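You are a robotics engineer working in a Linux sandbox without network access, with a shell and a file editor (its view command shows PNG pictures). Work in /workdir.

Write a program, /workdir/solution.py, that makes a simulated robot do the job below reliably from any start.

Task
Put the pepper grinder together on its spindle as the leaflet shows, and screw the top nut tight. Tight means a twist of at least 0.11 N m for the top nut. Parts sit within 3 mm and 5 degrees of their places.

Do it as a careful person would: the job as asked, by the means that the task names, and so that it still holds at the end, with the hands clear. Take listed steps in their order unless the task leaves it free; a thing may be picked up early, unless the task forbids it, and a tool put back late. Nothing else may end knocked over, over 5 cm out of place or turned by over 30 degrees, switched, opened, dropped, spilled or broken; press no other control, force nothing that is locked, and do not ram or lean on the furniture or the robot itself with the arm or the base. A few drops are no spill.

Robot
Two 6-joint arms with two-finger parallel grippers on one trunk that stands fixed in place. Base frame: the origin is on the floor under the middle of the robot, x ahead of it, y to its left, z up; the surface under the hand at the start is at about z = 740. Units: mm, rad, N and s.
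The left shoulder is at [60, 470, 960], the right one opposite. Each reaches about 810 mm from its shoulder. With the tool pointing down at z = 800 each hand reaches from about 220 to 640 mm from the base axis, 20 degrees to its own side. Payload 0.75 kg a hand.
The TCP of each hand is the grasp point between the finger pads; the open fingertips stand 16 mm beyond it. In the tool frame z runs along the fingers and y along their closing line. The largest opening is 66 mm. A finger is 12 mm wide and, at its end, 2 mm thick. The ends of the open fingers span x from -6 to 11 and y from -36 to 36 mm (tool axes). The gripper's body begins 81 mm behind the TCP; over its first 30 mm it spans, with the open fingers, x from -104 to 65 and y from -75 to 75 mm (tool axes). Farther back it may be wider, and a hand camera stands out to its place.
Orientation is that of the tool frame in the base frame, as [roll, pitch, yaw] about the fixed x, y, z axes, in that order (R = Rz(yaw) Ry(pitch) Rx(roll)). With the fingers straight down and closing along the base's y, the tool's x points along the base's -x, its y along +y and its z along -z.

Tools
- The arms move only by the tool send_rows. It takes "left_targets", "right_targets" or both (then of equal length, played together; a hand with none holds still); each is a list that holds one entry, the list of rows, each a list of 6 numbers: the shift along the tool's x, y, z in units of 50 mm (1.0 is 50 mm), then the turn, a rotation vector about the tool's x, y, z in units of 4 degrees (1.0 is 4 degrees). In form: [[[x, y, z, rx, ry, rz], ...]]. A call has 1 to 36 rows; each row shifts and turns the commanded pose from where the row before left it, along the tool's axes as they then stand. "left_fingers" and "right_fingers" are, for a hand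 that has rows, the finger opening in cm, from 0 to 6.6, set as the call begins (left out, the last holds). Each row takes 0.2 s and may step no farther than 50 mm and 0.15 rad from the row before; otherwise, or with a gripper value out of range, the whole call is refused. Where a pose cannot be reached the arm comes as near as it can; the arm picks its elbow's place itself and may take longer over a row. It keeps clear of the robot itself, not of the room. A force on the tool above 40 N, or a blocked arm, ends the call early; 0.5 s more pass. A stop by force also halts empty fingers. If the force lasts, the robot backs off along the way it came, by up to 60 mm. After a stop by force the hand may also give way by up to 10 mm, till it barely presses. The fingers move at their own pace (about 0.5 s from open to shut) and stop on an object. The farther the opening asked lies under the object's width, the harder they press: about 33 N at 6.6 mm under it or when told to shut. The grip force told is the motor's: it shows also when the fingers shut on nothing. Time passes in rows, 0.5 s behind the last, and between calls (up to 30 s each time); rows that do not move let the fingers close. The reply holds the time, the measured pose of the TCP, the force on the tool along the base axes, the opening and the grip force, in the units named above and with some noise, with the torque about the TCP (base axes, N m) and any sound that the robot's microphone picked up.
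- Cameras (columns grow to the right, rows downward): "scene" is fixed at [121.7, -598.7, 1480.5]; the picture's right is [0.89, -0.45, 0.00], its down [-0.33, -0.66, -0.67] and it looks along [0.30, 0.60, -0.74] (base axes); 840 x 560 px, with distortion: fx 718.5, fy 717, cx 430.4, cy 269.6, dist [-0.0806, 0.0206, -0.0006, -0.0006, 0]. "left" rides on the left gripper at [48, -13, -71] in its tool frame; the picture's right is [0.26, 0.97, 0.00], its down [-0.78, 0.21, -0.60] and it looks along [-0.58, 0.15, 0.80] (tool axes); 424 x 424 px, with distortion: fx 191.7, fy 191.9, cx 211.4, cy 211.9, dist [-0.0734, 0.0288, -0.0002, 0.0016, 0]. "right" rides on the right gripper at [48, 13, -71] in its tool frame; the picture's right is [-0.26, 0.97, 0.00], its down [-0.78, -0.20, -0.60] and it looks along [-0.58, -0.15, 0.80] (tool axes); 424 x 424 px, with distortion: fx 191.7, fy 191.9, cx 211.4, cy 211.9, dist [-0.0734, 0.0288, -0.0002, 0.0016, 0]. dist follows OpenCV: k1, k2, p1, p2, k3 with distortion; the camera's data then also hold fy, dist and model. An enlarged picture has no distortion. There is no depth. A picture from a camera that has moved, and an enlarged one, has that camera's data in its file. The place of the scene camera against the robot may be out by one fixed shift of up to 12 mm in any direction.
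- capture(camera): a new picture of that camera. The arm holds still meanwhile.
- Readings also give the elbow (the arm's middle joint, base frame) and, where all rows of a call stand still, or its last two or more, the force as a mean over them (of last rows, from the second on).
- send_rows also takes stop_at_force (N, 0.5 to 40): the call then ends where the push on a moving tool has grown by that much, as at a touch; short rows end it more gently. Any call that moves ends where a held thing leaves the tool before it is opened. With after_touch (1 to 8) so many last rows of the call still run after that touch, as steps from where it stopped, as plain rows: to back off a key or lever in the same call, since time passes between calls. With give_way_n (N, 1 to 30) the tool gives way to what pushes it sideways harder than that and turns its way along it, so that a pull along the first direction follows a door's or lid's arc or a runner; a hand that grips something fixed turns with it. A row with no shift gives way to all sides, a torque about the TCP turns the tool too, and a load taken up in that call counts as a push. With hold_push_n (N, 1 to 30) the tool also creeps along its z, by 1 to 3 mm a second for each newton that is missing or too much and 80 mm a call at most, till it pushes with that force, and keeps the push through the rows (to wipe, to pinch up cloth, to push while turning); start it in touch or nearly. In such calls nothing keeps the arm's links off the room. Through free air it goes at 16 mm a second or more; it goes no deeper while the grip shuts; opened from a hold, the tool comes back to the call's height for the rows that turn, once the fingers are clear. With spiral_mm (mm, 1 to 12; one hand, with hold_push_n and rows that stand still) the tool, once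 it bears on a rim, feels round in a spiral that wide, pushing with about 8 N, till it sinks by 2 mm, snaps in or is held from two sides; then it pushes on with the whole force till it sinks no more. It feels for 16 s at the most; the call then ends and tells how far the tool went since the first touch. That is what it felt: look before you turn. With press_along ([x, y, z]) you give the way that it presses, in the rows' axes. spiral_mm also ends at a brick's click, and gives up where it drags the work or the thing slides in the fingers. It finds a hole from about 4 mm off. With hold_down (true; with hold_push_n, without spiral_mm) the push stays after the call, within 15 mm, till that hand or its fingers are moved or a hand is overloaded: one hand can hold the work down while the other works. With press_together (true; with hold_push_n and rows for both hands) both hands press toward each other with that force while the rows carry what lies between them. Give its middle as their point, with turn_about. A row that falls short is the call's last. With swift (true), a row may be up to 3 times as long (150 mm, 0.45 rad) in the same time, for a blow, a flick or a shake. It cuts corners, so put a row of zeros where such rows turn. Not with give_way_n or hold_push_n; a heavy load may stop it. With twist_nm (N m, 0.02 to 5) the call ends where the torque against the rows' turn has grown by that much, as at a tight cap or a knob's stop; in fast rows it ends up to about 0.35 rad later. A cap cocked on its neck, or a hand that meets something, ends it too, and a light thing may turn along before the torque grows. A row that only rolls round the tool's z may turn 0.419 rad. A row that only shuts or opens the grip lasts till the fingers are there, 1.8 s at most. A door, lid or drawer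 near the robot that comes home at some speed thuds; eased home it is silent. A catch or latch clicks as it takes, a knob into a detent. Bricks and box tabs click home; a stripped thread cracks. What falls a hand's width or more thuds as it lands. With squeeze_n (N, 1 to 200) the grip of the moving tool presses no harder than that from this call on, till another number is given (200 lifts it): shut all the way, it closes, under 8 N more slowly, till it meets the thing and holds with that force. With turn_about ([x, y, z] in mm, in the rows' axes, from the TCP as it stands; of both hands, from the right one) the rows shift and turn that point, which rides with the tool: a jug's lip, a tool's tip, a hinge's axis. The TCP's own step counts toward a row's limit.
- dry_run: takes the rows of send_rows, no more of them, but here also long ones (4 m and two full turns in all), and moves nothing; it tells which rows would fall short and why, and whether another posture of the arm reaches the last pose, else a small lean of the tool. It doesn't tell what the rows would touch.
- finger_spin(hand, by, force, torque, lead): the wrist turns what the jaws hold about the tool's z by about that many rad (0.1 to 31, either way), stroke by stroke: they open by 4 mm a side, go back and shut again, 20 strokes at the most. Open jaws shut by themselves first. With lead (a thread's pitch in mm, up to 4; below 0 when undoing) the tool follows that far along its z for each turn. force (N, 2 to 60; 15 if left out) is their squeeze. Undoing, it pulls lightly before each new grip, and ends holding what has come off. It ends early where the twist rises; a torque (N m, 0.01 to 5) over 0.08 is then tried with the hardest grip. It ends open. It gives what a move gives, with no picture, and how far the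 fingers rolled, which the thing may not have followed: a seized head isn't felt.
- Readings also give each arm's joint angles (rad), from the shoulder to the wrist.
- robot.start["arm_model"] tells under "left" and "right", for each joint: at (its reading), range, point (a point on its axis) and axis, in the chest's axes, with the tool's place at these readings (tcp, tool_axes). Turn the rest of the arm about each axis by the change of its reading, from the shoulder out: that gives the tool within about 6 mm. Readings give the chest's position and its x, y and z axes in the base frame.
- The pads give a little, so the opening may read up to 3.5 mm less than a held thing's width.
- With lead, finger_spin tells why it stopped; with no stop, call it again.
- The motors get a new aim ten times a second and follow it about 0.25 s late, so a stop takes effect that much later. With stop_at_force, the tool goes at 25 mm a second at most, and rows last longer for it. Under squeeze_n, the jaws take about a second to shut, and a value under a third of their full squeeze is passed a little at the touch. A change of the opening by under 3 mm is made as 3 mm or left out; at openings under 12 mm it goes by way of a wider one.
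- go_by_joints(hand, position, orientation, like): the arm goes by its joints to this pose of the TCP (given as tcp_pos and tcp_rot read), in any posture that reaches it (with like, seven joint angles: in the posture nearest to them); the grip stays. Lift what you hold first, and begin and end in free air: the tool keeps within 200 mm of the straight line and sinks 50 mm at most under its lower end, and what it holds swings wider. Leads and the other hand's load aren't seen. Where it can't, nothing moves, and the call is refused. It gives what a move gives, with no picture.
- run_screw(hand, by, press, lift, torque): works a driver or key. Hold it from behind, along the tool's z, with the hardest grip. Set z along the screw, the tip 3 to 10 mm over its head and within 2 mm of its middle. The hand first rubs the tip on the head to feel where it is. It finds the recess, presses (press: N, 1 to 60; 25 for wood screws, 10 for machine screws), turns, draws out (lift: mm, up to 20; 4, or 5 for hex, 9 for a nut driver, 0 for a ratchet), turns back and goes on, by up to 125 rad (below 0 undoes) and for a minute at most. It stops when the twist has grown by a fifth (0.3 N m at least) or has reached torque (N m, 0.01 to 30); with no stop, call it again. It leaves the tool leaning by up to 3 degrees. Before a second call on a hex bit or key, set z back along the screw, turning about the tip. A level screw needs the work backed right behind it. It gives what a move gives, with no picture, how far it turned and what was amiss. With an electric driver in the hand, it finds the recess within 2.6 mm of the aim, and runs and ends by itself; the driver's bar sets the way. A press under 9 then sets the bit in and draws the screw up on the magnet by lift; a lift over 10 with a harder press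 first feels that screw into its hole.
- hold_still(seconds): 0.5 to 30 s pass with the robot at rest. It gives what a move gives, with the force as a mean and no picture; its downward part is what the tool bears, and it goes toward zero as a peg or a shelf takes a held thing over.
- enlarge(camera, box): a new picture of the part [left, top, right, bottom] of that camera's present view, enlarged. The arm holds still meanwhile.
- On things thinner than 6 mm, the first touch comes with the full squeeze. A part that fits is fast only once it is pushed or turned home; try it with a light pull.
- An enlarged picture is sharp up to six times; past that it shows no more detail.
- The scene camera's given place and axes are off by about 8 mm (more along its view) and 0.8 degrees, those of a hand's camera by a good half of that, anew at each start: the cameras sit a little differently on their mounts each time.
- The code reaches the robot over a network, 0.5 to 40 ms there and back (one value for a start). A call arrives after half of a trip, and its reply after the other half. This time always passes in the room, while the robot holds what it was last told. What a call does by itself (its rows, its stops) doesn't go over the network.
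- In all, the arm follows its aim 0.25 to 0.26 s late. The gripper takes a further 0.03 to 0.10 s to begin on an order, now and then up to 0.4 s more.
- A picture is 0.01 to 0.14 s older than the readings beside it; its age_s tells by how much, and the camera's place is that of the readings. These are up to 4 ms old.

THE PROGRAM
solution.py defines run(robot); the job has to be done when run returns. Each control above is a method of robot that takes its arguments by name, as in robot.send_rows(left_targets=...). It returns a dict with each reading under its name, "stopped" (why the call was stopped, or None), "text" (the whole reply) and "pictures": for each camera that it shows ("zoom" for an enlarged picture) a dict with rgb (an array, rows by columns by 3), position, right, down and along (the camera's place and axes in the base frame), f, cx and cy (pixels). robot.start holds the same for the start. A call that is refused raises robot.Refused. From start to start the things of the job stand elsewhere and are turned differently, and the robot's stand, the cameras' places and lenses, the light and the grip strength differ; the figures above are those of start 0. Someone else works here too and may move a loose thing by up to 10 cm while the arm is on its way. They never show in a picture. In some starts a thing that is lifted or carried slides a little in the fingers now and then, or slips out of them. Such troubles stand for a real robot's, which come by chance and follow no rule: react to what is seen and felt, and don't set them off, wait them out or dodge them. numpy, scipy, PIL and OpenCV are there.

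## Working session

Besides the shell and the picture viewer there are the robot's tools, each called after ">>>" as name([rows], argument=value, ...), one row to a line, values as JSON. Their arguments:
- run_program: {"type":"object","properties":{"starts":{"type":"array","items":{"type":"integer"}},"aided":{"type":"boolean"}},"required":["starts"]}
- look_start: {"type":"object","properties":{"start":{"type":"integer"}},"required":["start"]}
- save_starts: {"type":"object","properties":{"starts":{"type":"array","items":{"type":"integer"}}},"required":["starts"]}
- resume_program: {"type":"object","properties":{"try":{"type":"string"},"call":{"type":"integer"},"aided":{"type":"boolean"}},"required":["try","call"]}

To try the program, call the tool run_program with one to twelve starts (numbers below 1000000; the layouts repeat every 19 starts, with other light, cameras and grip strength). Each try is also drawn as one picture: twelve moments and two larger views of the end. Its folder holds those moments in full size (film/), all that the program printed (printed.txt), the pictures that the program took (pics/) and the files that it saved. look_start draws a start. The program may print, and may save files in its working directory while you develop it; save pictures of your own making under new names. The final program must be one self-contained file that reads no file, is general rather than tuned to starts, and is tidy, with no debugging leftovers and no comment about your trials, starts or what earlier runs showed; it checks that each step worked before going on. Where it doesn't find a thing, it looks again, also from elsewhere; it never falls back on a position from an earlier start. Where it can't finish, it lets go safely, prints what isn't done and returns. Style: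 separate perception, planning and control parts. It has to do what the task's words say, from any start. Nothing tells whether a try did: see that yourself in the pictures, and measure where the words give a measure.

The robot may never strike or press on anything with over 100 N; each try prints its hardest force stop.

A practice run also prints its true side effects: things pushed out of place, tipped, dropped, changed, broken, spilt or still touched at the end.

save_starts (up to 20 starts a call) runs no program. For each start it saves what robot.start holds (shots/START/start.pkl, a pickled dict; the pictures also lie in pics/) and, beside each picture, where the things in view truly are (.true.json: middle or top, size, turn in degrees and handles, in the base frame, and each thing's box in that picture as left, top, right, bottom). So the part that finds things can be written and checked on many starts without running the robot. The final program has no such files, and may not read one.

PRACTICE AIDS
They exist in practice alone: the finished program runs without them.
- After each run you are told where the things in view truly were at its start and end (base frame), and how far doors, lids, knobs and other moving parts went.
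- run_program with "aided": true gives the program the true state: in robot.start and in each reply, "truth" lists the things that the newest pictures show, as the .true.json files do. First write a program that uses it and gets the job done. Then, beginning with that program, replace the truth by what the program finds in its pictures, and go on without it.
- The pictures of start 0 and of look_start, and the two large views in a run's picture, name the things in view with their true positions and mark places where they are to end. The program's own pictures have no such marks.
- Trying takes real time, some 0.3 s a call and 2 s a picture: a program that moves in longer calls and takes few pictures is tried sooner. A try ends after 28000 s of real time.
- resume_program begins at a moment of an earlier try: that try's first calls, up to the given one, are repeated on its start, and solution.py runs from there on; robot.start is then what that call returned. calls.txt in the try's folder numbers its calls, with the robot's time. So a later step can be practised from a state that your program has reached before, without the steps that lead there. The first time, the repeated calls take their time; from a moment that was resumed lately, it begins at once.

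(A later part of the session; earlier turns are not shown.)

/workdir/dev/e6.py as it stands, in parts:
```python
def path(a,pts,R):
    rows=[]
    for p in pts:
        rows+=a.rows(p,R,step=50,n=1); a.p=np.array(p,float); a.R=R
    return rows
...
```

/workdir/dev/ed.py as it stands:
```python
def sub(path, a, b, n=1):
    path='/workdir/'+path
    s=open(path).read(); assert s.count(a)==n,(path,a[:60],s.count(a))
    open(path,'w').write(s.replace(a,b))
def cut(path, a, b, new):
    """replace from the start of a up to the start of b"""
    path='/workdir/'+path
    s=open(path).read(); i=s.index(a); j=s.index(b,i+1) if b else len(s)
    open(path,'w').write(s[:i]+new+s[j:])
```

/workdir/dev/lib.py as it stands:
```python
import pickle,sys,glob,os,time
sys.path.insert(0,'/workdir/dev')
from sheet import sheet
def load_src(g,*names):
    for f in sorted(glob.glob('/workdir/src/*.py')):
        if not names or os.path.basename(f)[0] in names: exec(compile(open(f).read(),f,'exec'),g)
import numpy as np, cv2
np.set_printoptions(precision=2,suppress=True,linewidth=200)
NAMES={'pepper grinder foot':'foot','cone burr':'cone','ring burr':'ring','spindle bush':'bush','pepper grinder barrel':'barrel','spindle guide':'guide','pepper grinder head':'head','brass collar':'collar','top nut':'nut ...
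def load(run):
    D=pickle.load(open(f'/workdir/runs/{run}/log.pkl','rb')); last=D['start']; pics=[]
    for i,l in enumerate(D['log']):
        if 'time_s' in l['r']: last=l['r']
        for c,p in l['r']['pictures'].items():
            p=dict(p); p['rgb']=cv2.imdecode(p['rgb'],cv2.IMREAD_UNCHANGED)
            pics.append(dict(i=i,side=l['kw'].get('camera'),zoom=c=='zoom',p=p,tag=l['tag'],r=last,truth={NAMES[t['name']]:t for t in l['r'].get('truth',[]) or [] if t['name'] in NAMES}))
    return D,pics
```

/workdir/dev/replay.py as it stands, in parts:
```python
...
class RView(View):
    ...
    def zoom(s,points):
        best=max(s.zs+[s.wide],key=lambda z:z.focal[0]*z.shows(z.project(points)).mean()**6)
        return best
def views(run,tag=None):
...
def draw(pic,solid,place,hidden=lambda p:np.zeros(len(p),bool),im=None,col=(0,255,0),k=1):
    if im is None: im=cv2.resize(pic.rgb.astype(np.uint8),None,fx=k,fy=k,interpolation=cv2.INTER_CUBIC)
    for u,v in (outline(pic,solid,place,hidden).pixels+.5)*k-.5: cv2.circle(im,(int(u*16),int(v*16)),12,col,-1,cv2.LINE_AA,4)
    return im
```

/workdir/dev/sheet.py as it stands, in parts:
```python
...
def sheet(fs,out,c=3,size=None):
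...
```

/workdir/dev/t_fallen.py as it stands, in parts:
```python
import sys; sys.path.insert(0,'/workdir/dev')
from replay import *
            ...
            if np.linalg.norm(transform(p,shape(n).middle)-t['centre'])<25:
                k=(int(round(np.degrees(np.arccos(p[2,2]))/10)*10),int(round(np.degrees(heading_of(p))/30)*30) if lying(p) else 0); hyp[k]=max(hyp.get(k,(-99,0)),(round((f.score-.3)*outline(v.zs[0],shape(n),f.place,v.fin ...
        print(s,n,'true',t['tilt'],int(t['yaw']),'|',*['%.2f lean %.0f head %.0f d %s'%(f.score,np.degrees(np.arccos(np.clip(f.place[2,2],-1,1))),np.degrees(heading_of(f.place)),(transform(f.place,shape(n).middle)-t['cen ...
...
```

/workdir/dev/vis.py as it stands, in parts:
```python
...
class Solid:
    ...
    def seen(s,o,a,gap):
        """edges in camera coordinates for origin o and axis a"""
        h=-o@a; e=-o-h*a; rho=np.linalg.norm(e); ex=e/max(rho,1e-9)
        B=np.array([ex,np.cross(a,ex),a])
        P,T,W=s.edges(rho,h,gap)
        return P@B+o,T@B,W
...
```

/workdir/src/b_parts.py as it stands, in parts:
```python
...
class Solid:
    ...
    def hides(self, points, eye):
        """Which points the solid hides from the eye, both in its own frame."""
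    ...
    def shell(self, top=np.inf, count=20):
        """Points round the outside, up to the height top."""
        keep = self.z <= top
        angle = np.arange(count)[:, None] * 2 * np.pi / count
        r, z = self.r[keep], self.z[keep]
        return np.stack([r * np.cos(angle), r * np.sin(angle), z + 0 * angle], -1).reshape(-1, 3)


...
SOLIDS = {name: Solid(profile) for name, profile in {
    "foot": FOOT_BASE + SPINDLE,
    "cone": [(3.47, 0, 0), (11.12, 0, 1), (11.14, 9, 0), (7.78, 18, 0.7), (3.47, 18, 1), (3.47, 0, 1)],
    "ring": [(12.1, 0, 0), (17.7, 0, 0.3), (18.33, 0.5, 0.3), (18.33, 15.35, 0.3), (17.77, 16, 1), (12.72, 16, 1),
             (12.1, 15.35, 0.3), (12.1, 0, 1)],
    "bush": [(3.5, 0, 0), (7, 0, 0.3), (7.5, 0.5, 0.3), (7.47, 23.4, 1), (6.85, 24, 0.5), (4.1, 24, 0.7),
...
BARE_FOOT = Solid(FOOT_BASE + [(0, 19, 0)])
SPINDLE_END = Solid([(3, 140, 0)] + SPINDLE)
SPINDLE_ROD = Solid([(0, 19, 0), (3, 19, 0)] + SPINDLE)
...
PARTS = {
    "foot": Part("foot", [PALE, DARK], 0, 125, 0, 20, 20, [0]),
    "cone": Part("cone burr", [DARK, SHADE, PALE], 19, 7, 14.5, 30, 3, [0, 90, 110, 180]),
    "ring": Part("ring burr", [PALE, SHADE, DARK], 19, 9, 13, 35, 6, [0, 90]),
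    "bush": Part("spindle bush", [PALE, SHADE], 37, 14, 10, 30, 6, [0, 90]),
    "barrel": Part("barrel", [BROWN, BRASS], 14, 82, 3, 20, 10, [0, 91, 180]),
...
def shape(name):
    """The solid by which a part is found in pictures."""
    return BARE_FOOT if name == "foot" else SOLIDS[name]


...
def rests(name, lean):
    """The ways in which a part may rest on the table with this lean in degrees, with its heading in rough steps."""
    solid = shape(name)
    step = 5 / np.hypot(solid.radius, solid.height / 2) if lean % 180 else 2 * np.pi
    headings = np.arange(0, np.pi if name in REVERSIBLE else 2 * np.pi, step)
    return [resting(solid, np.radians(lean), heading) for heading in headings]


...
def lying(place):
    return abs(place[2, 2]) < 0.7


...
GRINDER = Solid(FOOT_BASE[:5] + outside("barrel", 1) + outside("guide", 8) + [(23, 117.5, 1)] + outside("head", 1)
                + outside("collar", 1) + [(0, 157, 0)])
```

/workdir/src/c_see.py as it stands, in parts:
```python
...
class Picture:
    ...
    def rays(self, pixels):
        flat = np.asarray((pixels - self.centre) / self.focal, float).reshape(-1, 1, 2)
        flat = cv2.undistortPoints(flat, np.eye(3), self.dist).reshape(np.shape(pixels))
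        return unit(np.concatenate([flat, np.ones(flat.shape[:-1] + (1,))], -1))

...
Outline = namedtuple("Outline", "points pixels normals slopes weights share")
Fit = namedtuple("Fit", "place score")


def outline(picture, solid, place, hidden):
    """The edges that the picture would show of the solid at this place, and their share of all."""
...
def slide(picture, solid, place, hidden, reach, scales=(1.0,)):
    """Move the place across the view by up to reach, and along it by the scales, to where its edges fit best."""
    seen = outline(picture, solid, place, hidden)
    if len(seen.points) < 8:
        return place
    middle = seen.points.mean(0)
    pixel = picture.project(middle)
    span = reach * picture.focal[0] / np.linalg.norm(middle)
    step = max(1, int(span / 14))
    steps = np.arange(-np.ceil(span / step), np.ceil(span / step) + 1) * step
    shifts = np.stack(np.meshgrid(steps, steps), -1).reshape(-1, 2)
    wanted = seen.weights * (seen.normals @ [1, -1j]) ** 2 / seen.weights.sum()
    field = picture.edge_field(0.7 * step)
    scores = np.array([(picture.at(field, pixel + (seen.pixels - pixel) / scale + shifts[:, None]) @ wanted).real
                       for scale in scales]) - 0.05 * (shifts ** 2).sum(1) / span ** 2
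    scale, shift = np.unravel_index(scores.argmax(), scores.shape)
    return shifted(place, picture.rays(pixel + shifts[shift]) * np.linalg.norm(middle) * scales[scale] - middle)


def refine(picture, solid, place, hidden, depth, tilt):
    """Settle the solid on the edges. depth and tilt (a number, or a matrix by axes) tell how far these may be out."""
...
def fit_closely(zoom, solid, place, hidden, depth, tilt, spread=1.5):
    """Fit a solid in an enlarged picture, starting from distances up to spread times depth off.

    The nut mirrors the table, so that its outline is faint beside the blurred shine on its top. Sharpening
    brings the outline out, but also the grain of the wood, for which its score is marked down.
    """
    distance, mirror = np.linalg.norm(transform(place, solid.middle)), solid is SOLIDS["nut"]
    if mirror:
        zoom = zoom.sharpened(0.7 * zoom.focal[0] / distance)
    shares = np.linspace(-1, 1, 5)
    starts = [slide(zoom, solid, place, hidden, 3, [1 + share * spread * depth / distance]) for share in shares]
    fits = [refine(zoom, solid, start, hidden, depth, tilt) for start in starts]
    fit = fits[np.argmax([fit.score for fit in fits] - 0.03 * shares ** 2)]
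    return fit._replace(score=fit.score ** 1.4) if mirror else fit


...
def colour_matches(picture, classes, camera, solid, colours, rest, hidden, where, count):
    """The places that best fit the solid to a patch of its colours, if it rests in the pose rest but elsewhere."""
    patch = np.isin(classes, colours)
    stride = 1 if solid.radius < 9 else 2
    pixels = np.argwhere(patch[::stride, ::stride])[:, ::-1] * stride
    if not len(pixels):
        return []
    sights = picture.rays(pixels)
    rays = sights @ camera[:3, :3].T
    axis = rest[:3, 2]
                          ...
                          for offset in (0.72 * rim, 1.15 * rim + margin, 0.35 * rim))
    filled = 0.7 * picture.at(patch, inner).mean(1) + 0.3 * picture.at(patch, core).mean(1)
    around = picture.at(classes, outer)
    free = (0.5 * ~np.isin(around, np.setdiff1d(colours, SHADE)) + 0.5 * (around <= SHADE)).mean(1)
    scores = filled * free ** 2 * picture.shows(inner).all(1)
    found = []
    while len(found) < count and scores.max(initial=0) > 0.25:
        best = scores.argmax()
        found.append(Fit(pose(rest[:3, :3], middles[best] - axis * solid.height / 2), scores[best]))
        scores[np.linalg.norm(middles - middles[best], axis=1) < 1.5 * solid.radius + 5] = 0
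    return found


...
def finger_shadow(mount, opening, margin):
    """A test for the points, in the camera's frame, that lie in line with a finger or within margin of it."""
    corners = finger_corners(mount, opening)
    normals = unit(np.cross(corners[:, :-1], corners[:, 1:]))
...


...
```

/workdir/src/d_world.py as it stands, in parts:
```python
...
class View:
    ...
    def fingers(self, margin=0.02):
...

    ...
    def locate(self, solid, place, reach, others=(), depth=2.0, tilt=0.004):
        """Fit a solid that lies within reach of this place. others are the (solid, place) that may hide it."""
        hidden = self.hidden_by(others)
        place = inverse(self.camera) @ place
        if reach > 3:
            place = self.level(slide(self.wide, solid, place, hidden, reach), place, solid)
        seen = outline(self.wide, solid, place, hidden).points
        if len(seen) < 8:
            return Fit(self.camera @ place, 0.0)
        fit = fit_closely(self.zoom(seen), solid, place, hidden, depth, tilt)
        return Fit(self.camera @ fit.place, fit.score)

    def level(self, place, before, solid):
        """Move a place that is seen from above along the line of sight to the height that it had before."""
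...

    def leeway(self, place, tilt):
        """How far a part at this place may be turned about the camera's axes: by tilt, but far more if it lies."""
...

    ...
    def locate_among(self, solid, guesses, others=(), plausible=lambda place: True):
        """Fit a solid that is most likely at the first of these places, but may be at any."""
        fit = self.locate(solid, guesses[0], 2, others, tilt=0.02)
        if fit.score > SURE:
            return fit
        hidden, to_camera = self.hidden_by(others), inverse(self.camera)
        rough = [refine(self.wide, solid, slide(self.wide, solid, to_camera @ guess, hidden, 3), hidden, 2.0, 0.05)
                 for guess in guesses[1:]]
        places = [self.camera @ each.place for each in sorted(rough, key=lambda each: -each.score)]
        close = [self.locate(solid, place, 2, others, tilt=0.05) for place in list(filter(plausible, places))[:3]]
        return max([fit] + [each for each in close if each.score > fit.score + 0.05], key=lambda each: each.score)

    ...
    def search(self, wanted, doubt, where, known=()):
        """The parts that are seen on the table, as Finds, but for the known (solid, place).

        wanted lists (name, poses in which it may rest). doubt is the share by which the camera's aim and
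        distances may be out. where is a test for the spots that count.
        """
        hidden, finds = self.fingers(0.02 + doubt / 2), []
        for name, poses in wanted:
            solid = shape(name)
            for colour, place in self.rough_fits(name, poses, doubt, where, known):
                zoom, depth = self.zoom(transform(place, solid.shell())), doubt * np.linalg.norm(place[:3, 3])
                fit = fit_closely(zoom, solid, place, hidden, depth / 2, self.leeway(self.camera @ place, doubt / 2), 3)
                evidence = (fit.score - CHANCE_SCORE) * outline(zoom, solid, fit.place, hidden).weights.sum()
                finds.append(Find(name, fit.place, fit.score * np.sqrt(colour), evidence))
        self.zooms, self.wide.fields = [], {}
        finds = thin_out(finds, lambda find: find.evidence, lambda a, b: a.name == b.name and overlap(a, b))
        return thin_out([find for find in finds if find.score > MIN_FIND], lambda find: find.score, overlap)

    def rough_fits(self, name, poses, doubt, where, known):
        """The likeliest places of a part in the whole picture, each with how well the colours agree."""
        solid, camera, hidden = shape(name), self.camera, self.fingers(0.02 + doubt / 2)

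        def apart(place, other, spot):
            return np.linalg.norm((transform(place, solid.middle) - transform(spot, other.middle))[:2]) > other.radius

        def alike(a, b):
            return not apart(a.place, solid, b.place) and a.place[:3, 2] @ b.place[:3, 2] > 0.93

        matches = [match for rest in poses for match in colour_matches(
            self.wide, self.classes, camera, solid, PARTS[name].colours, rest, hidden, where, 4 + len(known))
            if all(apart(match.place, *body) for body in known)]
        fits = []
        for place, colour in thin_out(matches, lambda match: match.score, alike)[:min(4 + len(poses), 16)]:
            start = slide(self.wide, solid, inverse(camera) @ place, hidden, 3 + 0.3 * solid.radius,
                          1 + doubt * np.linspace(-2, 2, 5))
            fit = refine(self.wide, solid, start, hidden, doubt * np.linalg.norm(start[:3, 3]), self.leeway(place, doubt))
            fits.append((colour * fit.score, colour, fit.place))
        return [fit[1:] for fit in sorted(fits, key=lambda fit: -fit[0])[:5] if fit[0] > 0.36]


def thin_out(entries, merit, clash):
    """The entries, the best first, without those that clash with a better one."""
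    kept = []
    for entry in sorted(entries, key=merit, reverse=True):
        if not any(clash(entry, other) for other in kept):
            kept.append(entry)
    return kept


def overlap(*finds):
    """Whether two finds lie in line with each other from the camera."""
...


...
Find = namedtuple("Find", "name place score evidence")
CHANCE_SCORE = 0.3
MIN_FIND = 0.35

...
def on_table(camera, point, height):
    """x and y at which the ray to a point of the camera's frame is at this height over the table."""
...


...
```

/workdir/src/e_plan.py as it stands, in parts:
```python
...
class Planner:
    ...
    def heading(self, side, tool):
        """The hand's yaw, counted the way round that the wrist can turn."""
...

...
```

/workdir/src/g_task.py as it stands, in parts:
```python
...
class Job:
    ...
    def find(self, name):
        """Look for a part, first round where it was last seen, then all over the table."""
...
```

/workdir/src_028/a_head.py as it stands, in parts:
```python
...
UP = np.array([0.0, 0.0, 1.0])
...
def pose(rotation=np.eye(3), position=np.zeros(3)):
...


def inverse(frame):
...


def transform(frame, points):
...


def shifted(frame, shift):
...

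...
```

View /workdir/view/b.png

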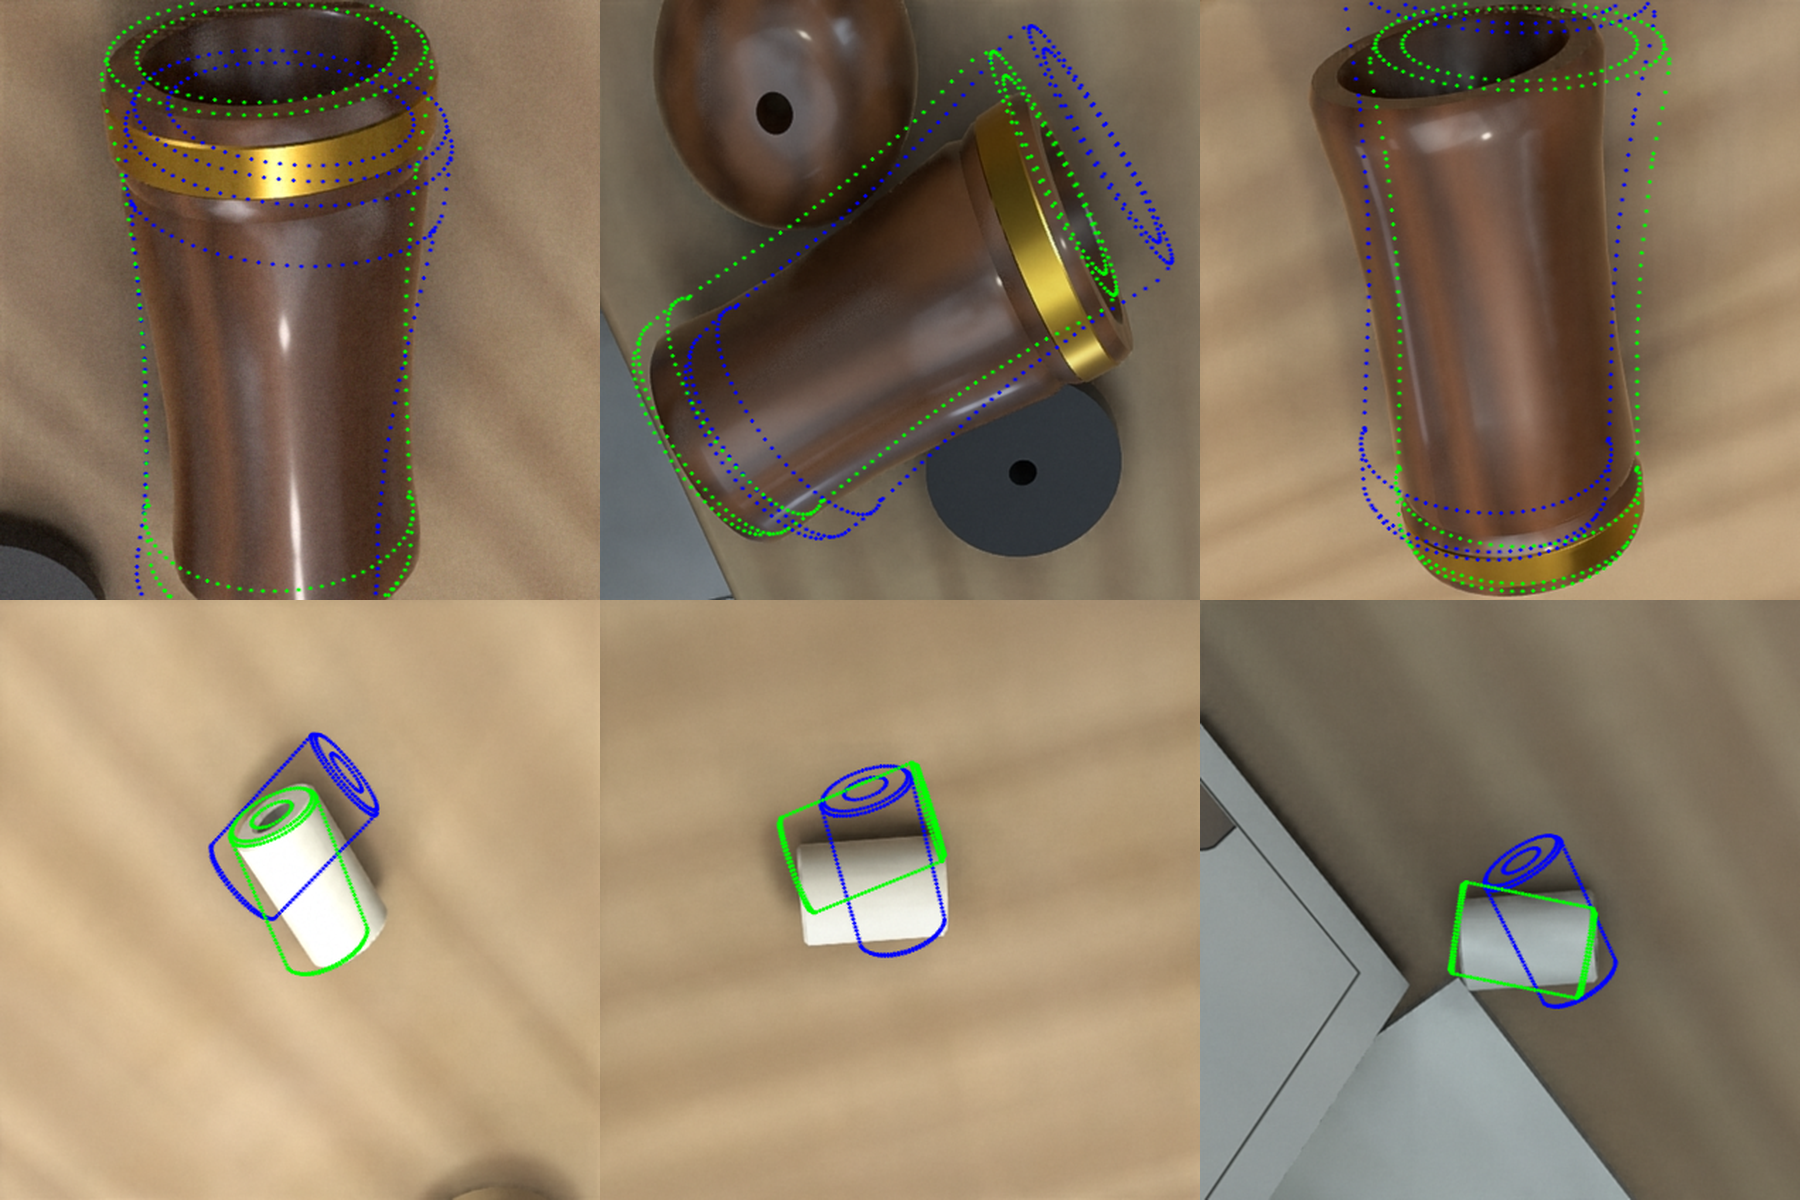

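```bash
cd /workdir && grep -n "slide(" src/*.py && cat > /tmp/e3.py <<'E'
import sys; sys.path.insert(0,'/workdir/dev')
from ed import *
B='src/b_parts.py'; D='src/d_world.py'; C='src/c_see.py'; G='src/g_task.py'
sub(B,'step = 5 / np.hypot','step = 2.5 / np.hypot')
sub(B,', with its heading in rough steps."""',', one for each heading."""')
sub(C,'''    if len(seen.points) < 8:
        return place
''','''    if len(seen.points) < 8:
        return Fit(place, 0.0)
''')
sub(C,'''    return shifted(place, picture.rays(pixel + shifts[shift]) * np.linalg.norm(middle) * scales[scale] - middle)
''','''    moved = picture.rays(pixel + shifts[shift]) * np.linalg.norm(middle) * scales[scale]
    return Fit(shifted(place, moved - middle), scores.max())
''')
sub(C,'refine(zoom, solid, start, hidden, depth, tilt) for','refine(zoom, solid, start.place, hidden, depth, tilt) for')
sub(D,'self.level(slide(self.wide, solid, place, hidden, reach), place','self.level(slide(self.wide, solid, place, hidden, reach).place, place')
sub(D,'''        rough = [refine(self.wide, solid, slide(self.wide, solid, to_camera @ guess, hidden, 3), hidden, 2.0, 0.05)
                 for guess in guesses[1:]]
''','''        starts = [slide(self.wide, solid, to_camera @ guess, hidden, 3) for guess in guesses[1:]]
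        rough = [refine(self.wide, solid, start.place, hidden, 2.0, 0.05) for start in starts]
''')
cut(D,'    def rough_fits','def thin_out','''    def rough_fits(self, name, poses, doubt, where, known):
        """The likeliest places of a part in the whole picture, each with how well the colours agree."""
        solid, camera, hidden = shape(name), self.camera, self.fingers(0.02 + doubt / 2)
        patches = [patch for rest in poses[::len(poses) // 8 + 1] for patch in colour_matches(
            self.wide, self.classes, camera, solid, PARTS[name].colours, rest, hidden, where, 4 + len(known))
            if all(np.hypot(*(patch.middle - transform(place, other.middle))[:2]) > other.radius for other, place in known)]
        patches = thin_out(patches, lambda a, b: np.linalg.norm(a.middle - b.middle) < solid.radius + 5)
        reach, scales = 3 + 0.3 * solid.radius + 0.2 * solid.height * lying(poses[0]), 1 + doubt * np.linspace(-2, 2, 5)
        fits = []
        for patch in patches[:5]:
            places = [inverse(camera) @ shifted(rest, patch.middle - transform(rest, solid.middle)) for rest in poses]
            starts = [slide(self.wide, solid, place, hidden, reach, scales[2:3] if lying(poses[0]) else scales)
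                      for place in places]
            for start in thin_out(starts, lambda a, b: a.place[:3, 2] @ b.place[:3, 2] > 0.9)[:3]:
                depth = doubt * np.linalg.norm(start.place[:3, 3])
                fit = refine(self.wide, solid, start.place, hidden, depth, self.leeway(poses[0], doubt))
                if patch.score * fit.score > 0.36:
                    fits.append((patch.score, fit.place))
        return fits


''')
sub(D,'def thin_out(entries, merit, clash):','def thin_out(entries, clash, merit=lambda entry: entry.score):')
sub(D,'thin_out(finds, lambda find: find.evidence, lambda a, b: a.name == b.name and overlap(a, b))','thin_out(finds, lambda a, b: a.name == b.name and overlap(a, b), lambda find: find.evidence)')
sub(D,'MIN_FIND], lambda find: find.score, overlap)','MIN_FIND], overlap)')
sub(D,'CHANCE_SCORE = 0.3\n','CHANCE_SCORE = 0.35\n')
sub(C,'found.append(Fit(pose(rest[:3, :3], middles[best] - axis * solid.height / 2), scores[best]))','found.append(Patch(middles[best], scores[best]))')
sub(C,'Fit = namedtuple("Fit", "place score")\n','Fit = namedtuple("Fit", "place score")\nPatch = namedtuple("Patch", "middle score")\n')
sub(C,'"""The places that best fit the solid to a patch of its colours, if','"""The patches of its colours that best fit the solid, if')
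sub('dev/t_fallen.py','f.score-.3)','f.score-.35)')
E
python3 /tmp/e3.py; (python3 dev/t_fallen.py barrel,bush,nut,head 6 10 12 > /tmp/a.txt 2>&1 &  python3 dev/t_fallen.py barrel,bush,nut,head 13 15 8 > /tmp/b.txt 2>&1; wait); cat /tmp/a.txt /tmp/b.txt | grep -v -E "head true 0" | sed -E 's/ d \[ *-?[0-9]{2,3}\..{0,12}\]/ FAR/g' | cut -c1-260
```

```text
src/c_see.py:93:def slide(picture, solid, place, hidden, reach, scales=(1.0,)):
src/c_see.py:153:    starts = [slide(zoom, solid, place, hidden, 3, [1 + share * spread * depth / distance]) for share in shares]
src/d_world.py:72:            place = self.level(slide(self.wide, solid, place, hidden, reach), place, solid)
src/d_world.py:105:        rough = [refine(self.wide, solid, slide(self.wide, solid, to_camera @ guess, hidden, 3), hidden, 2.0, 0.05)
src/d_world.py:160:            start = slide(self.wide, solid, inverse(camera) @ place, hidden, 3 + 0.3 * solid.radius,
6 barrel true 90 97 | 0.63 lean 91 head -174 d [ 5. -0.  1.] | n 2 [((90, -180), (75, 0.63)), ((90, 0), (-27, 0.25))] 19s
6 barrel true 90 97 | 0.60 lean 91 head -174 d [ 4. -2.  1.] | n 2 [((90, -180), (59, 0.62)), ((90, 0), (-12, 0.3))] 15s
6 bush true 0 57 | 0.70 lean 0 head 0 d [ 5. -2.  0.] 0.64 lean 90 head 19 FAR 0.52 lean 90 head -166 FAR 0.51 lean 90 head 25 FAR 0.50 lean 90 head 22 FAR 0.39 lean 90 head 67 FAR | n 12 [((0, 0), (86, 0.71)), ((90, 0), (-53, 0.12)), ((90, 30), (-55, 0.11))] 
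6 bush true 0 57 | 0.66 lean 0 head -0 d [ 4. -0.  0.] 0.53 lean 90 head -0 FAR 0.53 lean 90 head 102 FAR 0.52 lean 0 head 0 FAR 0.49 lean 90 head 126 FAR 0.45 lean 90 head 95 FAR 0.37 lean 90 head 155 FAR | n 10 [((0, 0), (78, 0.69)), ((90, 30), (-37, 0.19)),
10 barrel true 90 51 | 0.60 lean 91 head 141 d [-6. -0.  1.] | n 2 [((90, 150), (73, 0.6)), ((90, -30), (-19, 0.28))] 17s
10 barrel true 90 51 | 0.59 lean 91 head 141 d [-7.  3.  1.] | n 2 [((90, 150), (72, 0.6)), ((90, -30), (-14, 0.3))] 15s
10 bush true 90 51 | 0.72 lean 90 head 142 d [-3.  2.  0.] 0.58 lean 90 head -2 FAR | n 5 [((90, 150), (95, 0.72)), ((90, 60), (-25, 0.25)), ((0, 0), (-27, 0.23))] 2s
10 bush true 90 51 | 0.64 lean 90 head 141 d [-3.  5.  0.] 0.59 lean 90 head 158 FAR 0.52 lean 90 head -175 FAR | n 6 [((90, 150), (75, 0.64)), ((90, 0), (-38, 0.19))] 3s
10 nut true 180 -169 | 0.84 lean 90 head -23 FAR 0.69 lean 90 head 153 FAR 0.64 lean 90 head -50 FAR 0.61 lean 90 head -101 FAR 0.57 lean 180 head -13 d [3. 0. 0.] 0.56 lean 90 head 175 FAR 0.53 lean 90 head -23 FAR | n 19 [((180, 0), (44, 0.58)), ((0, 0), (19
10 nut true 180 -169 | 0.60 lean 90 head 32 FAR 0.60 lean 90 head 40 FAR 0.58 lean 90 head -126 FAR 0.56 lean 180 head -68 d [1. 0. 0.] 0.41 lean 180 head 29 FAR | n 15 [((180, 0), (46, 0.59)), ((0, 0), (20, 0.58)), ((90, 150), (12, 0.45))] 4s
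12 barrel true 90 -133 | 0.50 lean 91 head 136 d [ 4. -3.  2.] | n 1 [((90, 150), (54, 0.53))] 12s
12 barrel true 90 -133 | | n 0 [] 22s
12 bush true 90 -11 | 0.55 lean 0 head -0 FAR 0.53 lean 90 head 100 FAR 0.48 lean 90 head 32 FAR 0.43 lean 0 head 0 FAR 0.40 lean 90 head 129 FAR | n 14 [((90, 60), (-1, 0.35)), ((0, 0), (-39, 0.18)), ((90, 180), (-40, 0.19))] 3s
12 bush true 90 -11 | 0.65 lean 90 head 78 d [-6. -4.  0.] 0.55 lean 90 head 63 FAR 0.55 lean 90 head 17 FAR 0.53 lean 90 head 17 FAR 0.51 lean 90 head 39 FAR 0.45 lean 0 head 0 FAR 0.44 lean 90 head -177 FAR | n 12 [((90, 90), (56, 0.65)), ((0, 0), (-50, 0.13
12 nut true 0 137 | 0.78 lean 0 head -0 d [-7. -6.  0.] 0.74 lean 90 head -169 d [ -1. 197.   0.] 0.62 lean 90 head -106 FAR 0.61 lean 90 head -89 FAR | n 14 [((0, 0), (37, 0.78)), ((90, -150), (2, 0.37)), ((90, 150), (-5, 0.31))] 3s
12 nut true 0 137 | 0.80 lean 0 head -0 d [-6. -5.  0.] 0.66 lean 90 head -69 FAR 0.59 lean 90 head -30 d [  2. 194.   0.] 0.56 lean 180 head -128 FAR | n 15 [((0, 0), (39, 0.8)), ((90, -90), (9, 0.43)), ((90, -180), (-1, 0.34))] 2s
13 barrel true 90 140 | 0.58 lean 91 head 49 d [4. 1. 1.] | n 2 [((90, 60), (66, 0.61)), ((90, -120), (-10, 0.31))] 20s
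13 barrel true 90 140 | 0.61 lean 91 head 49 d [ 4. -1.  1.] | n 3 [((90, 60), (78, 0.62)), ((90, -120), (13, 0.39)), ((90, -90), (-23, 0.25))] 20s
13 head true 90 -138 | 0.65 lean 92 head -47 d [3. 1. 1.] | n 5 [((90, -60), (30, 0.65)), ((90, 120), (3, 0.38)), ((180, 0), (-5, 0.29))] 1s
13 head true 90 -138 | 0.73 lean 92 head -47 d [1. 0. 1.] | n 4 [((90, -60), (39, 0.73)), ((90, 120), (-6, 0.29)), ((90, -90), (-8, 0.27))] 1s
13 bush true 0 85 | 0.78 lean 0 head -0 d [4. 0. 0.] 0.75 lean 90 head 23 FAR 0.72 lean 90 head 17 FAR 0.66 lean 90 head 37 FAR 0.50 lean 90 head 120 FAR 0.49 lean 90 head 134 FAR 0.49 lean 90 head 94 FAR 0.45 lean 90 head 6 FAR 0.42 lean 90 head 88 FAR | n 15
13 bush true 0 85 | 0.73 lean 0 head -0 d [ 1. -0.  0.] 0.57 lean 90 head 67 FAR 0.52 lean 90 head 28 FAR 0.48 lean 0 head 0 FAR 0.46 lean 90 head 4 FAR 0.45 lean 0 head 0 FAR 0.42 lean 90 head 90 d [   6. -147.   -4.] | n 13 [((0, 0), (102, 0.78)), ((90, 0), 
13 nut true 0 -47 | 0.64 lean 0 head 0 d [5. 1. 0.] 0.46 lean 90 head -8 FAR 0.43 lean 90 head -112 d [ -1. -95.   0.] 0.40 lean 90 head 170 FAR | n 12 [((0, 0), (28, 0.66)), ((90, -120), (5, 0.39)), ((180, 0), (5, 0.38))] 3s
13 nut true 0 -47 | 0.60 lean 90 head 179 d [  1. -91.   0.] 0.58 lean 0 head -0 d [ 5. -1.  0.] | n 9 [((0, 0), (21, 0.58)), ((90, -180), (2, 0.37)), ((90, 150), (1, 0.35))] 3s
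15 barrel true 90 -75 | 0.58 lean 91 head -163 d [2. 2. 2.] | n 1 [((90, -150), (68, 0.59))] 18s
15 barrel true 90 -75 | 0.58 lean 91 head -164 d [-2. -0.  2.] | n 2 [((90, -150), (82, 0.63)), ((90, 0), (-29, 0.25))] 19s
15 bush true 90 -121 | 0.84 lean 90 head 150 d [0. 4. 0.] | n 7 [((90, 150), (125, 0.84)), ((90, -30), (0, 0.35)), ((90, 60), (-30, 0.22))] 2s
15 bush true 90 -121 | 0.56 lean 90 head 150 d [1. 8. 0.] | n 6 [((90, 150), (62, 0.6)), ((90, -30), (-9, 0.31))] 2s
8 barrel true 90 72 | 0.55 lean 91 head 163 d [-4.  2.  1.] | n 2 [((90, 150), (68, 0.59)), ((90, -30), (-8, 0.32))] 18s
8 barrel true 90 72 | 0.54 lean 91 head 163 d [-4.  3.  1.] | n 2 [((90, 150), (54, 0.59)), ((90, -30), (-3, 0.33))] 21s
```

```bash
cd /workdir && cat dev/showfit.py | head -30; cat > dev/t_ring.py <<'E'
import sys; sys.path.insert(0,'/workdir/dev')
from replay import *
S={**SOLIDS,'base':BARE_FOOT,'tip':SPINDLE_END,'all':GRINDER,'?':SPINDLE_ROD}; ims=[]
for run in sys.argv[1:]:
    D,M,V,T=views(run); out=[]
    for f in D['fits']:
        names=[n for n,_ in f['others']]
        if f['name']!='base' or 'ring' not in names or f['score']<.3: continue
        v=max((v for v in V if v.rec['i']<f['call']),key=lambda v:v.rec['i']); cam=f['camera']
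        fr=[(S[n],inverse(p)) for n,p in f['others'] if n!='ring']; fs=finger_shadow(f['mount'],f['opening'],.02)
        hid=lambda pts:np.any([fs(pts)]+[s.hides(transform(q,pts),q[:3,3]) for s,q in fr],0)
        g=f['fit']@pose(position=19*UP); z=v.zoom(transform(g,SOLIDS['ring'].shell()))
        r=fit_closely(z,SOLIDS['ring'],g,hid,0.3,0.004); d=(cam@r.place-cam@g)[:3,3]
        d2=on_table(cam,transform(r.place,16*UP),35+(cam@f['fit'])[2,3]-740)-(cam@g)[:2,3]
        print(run,f['n'],f['tag'],names[0],'base %.2f ring %.2f'%(f['score'],r.score),d,d2,'share %.2f'%outline(z,SOLIDS['ring'],r.place,hid).share)
        if names[0]=='barrel' and len(ims)<12 and run.endswith('3'): ims.append(draw(z,SOLIDS['ring'],r.place,hid))
if ims: sheet(ims,'view/b.png',6,320)
E
python3 dev/t_ring.py 028_start3 028_start5 028_start9 028_start0 028_start14
```

```text
"""showfit.py run out call[:name] ... : draw guess (red) and fit (green) on the zoom of logged fits"""
import sys; sys.path.insert(0,'/workdir/dev')
from replay import *
def solid_of(n): return {'all':GRINDER,'base':BARE_FOOT,'tip':SPINDLE_END,'?':SPINDLE_ROD}.get(n) or SOLIDS[n]
def pics_for(P,call):
    """wide picture and the zooms of the view to which this fit belongs"""
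    before=[p for p in P if p['i']<call]
    k=max(i for i,p in enumerate(before) if not p['zoom'])
    return before[k],before[k+1:]
def hidden_of(f):
    fingers=finger_shadow(f['mount'],f['opening'],0.02)
    fr=[(solid_of(n),inverse(p)) for n,p in f['others']]
    return lambda pts: np.any([fingers(pts)]+[s.hides(transform(q,pts),q[:3,3]) for s,q in fr],0)
def best_zoom(P,f):
    w,zs=pics_for(P,f['call']); wide=Picture(w['p']); so=solid_of(f['name'])
    pts=outline(wide,so,f['fit'],hidden_of(f)).points
    if len(pts)==0: return wide,wide
    return wide,max([Picture(z['p']) for z in zs]+[wide],key=lambda z:z.focal[0]*z.shows(z.project(pts)).mean()**6)
if __name__=='__main__':
    D,P=load(sys.argv[1]); ims=[]
    for a in sys.argv[3:]:
        c,_,n=a.partition(':')
        for f in D['fits']:
            if f['call']==int(c) and (not n or n.rstrip('w') in (f['name'],'')):
                wide,z=best_zoom(P,f); so=solid_of(f['name'])
                if a.endswith('w'): ims.append(draw(wide,so,f['fit'],hidden_of(f)))
                im=draw(z,so,f['fit'],hidden_of(f)); im=cv2.resize(im,(424,424),interpolation=cv2.INTER_AREA)
                cv2.putText(im,'%d %s %.2f'%(f['call'],f['name'],f['score']),(5,18),0,.6,(255,255,0),2); ims.append(im)
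    while len(ims)%min(len(ims),4): ims.append(ims[0]*0)
    k=min(len(ims),4)
028_start3 153 sight_tip cone base 0.75 ring 0.12 [ 0.07 -0.98 -0.11] [ 0.06 -1.  ] share 0.53
028_start3 158 sight_tip cone base 0.80 ring 0.10 [0.3 0.8 0.1] [0.37 0.83] share 0.85
028_start3 191 sight_tip ring base 0.78 ring 0.18 [-1.43  0.14 -0.38] [-1.59  0.14] share 0.83
028_start3 196 sight_tip ring base 0.80 ring 0.17 [-1.32  0.03 -0.33] [-1.35  0.1 ] share 0.44
028_start3 250 sight_tip bush base 0.44 ring 0.71 [-1.67  0.11 -0.22] [-1.64  0.01] share 0.45
028_start3 255 sight_tip bush base 0.68 ring 0.70 [-1.6   0.12 -0.41] [-1.63  0.02] share 0.94
028_start3 319 sight_tip barrel base 0.61 ring 0.60 [-1.58 -0.18 -0.41] [-1.62 -0.1 ] share 0.82
028_start3 324 sight_tip barrel base 0.71 ring 0.68 [-1.58 -0.05 -0.43] [-1.6 -0.1] share 0.90
028_start3 344 pass_ring barrel base 0.56 ring 0.06 [-0.14  1.22  0.18] [-0.04  1.3 ] share 0.03
028_start3 459 sight_tip barrel base 0.61 ring 0.71 [-2.01 -0.71 -0.51] [-2.09 -0.75] share 0.90
028_start3 464 sight_tip barrel base 0.64 ring 0.69 [-2.01 -0.85 -0.43] [-2.08 -0.78] share 0.90
028_start3 487 pass_ring barrel base 0.58 ring 0.06 [0.45 0.81 0.17] [0.57 0.83] share 0.03
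028_start3 497 pass_ring barrel base 0.55 ring 0.00 [0. 0. 0.] [0.03 0.02] share 0.00
028_start5 159 look_at guide base 0.75 ring 0.12 [0.38 0.72 0.15] [0.44 0.76] share 1.00
028_start5 178 look_at guide base 0.76 ring 0.13 [0.2  0.76 0.18] [0.24 0.84] share 1.00
028_start5 193 sight_tip cone base 0.85 ring 0.18 [0.29 0.75 0.07] [0.35 0.75] share 0.80
028_start5 198 sight_tip cone base 0.82 ring 0.17 [ 0.25  0.77 -0.14] [0.24 0.77] share 0.95
028_start5 243 sight_tip ring base 0.71 ring 0.11 [-0.15 -0.34 -0.04] [-0.16 -0.32] share 0.39
028_start5 286 sight_tip bush base 0.71 ring 0.90 [-0.65  0.21 -0.35] [-0.76  0.18] share 0.62
028_start5 291 sight_tip bush base 0.83 ring 0.90 [-0.76  0.17 -0.21] [-0.78  0.17] share 0.86
028_start5 334 sight_tip barrel base 0.63 ring 0.70 [-0.77  0.26 -0.45] [-0.88  0.31] share 0.90
028_start5 339 sight_tip barrel base 0.78 ring 0.70 [-0.86  0.32 -0.34] [-0.87  0.32] share 0.91
028_start5 364 pass_ring barrel base 0.66 ring 0.00 [0. 0. 0.] [0.02 0.05] share 0.00
028_start9 143 look_at cone base 0.77 ring 0.14 [0.37 0.79 0.17] [0.41 0.89] share 1.00
028_start9 159 look_at cone base 0.74 ring 0.14 [-0.95 -0.85 -0.02] [-1.02 -0.76] share 1.00
028_start9 172 sight_tip cone base 0.83 ring 0.13 [0.05 0.9  0.13] [0.03 1.02] share 0.42
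028_start9 177 sight_tip cone base 0.79 ring 0.11 [ 0.14  1.06 -0.13] [0.04 1.2 ] share 0.95
028_start9 216 sight_tip ring base 0.79 ring 0.14 [-1.14  0.27 -0.18] [-1.16  0.32] share 0.87
028_start9 264 sight_tip bush base 0.51 ring 0.81 [-0.09  1.85 -0.03] [-0.17  1.89] share 0.61
028_start9 269 sight_tip bush base 0.70 ring 0.78 [-0.05  1.74  0.05] [-0.12  1.88] share 0.94
028_start9 303 sight_tip barrel base 0.37 ring 0.77 [-0.21  1.83  0.15] [-0.19  1.88] share 0.38
028_start9 334 pass_ring barrel base 0.70 ring 0.21 [-0.19 -1.43 -0.34] [-0.3  -1.52] share 0.23
028_start0 139 look_at collar base 0.80 ring 0.13 [ 0.59  0.49 -0.04] [0.57 0.5 ] share 1.00
028_start0 155 look_at collar base 0.78 ring 0.12 [0.48 0.57 0.37] [0.59 0.65] share 1.00
028_start0 169 sight_tip cone base 0.81 ring 0.13 [0.01 0.72 0.27] [-0.02  0.8 ] share 0.94
028_start0 174 sight_tip cone base 0.82 ring 0.11 [0.42 0.66 0.34] [0.47 0.76] share 0.93
028_start0 225 sight_tip ring base 0.83 ring 0.12 [ 0.74  0.05 -0.07] [0.73 0.02] share 0.44
028_start0 230 sight_tip ring base 0.85 ring 0.16 [-0.17 -1.25 -0.51] [ 0.01 -1.37] share 0.43
028_start0 271 sight_tip bush base 0.55 ring 0.91 [-0.34 -1.   -0.04] [-0.35 -1.  ] share 0.49
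028_start0 276 sight_tip bush base 0.77 ring 0.84 [-0.34 -1.02 -0.09] [-0.33 -1.02] share 0.87
028_start0 313 sight_tip barrel base 0.78 ring 0.76 [-0.28 -0.74 -0.41] [-0.37 -0.82] share 0.90
028_start0 318 sight_tip barrel base 0.79 ring 0.78 [-0.36 -0.73 -0.38] [-0.37 -0.82] share 0.91
028_start14 121 look_at guide base 0.80 ring 0.11 [-1.72 -0.28 -0.81] [-2.04 -0.36] share 0.82
028_start14 142 look_at guide base 0.76 ring 0.11 [-0.68 -0.38  0.22] [-0.59 -0.48] share 0.95
028_start14 173 sight_tip cone base 0.81 ring 0.14 [ 0.21  2.15 -0.44] [0.27 2.23] share 0.94
028_start14 178 sight_tip cone base 0.81 ring 0.19 [-1.3   0.22 -0.08] [-1.31  0.22] share 0.94
028_start14 222 sight_tip ring base 0.85 ring 0.14 [ 0.74 -0.19  0.01] [ 0.73 -0.18] share 0.46
028_start14 227 sight_tip ring base 0.87 ring 0.19 [-0.97 -0.92 -0.22] [-0.95 -1.  ] share 0.44
028_start14 274 sight_tip bush base 0.64 ring 0.78 [-0.17 -1.56 -0.05] [-0.1  -1.58] share 0.94
028_start14 279 sight_tip bush base 0.69 ring 0.80 [-0.2  -1.64 -0.17] [-0.13 -1.59] share 0.94
028_start14 314 sight_tip barrel base 0.72 ring 0.85 [-0.09 -1.72 -0.15] [-0.06 -1.73] share 0.90
028_start14 319 sight_tip barrel base 0.79 ring 0.80 [-0.12 -1.77 -0.23] [-0.05 -1.73] share 0.92
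028_start14 345 pass_ring barrel base 0.67 ring 0.09 [ 0.32 -0.45  0.2 ] [ 0.43 -0.54] share 0.04
```

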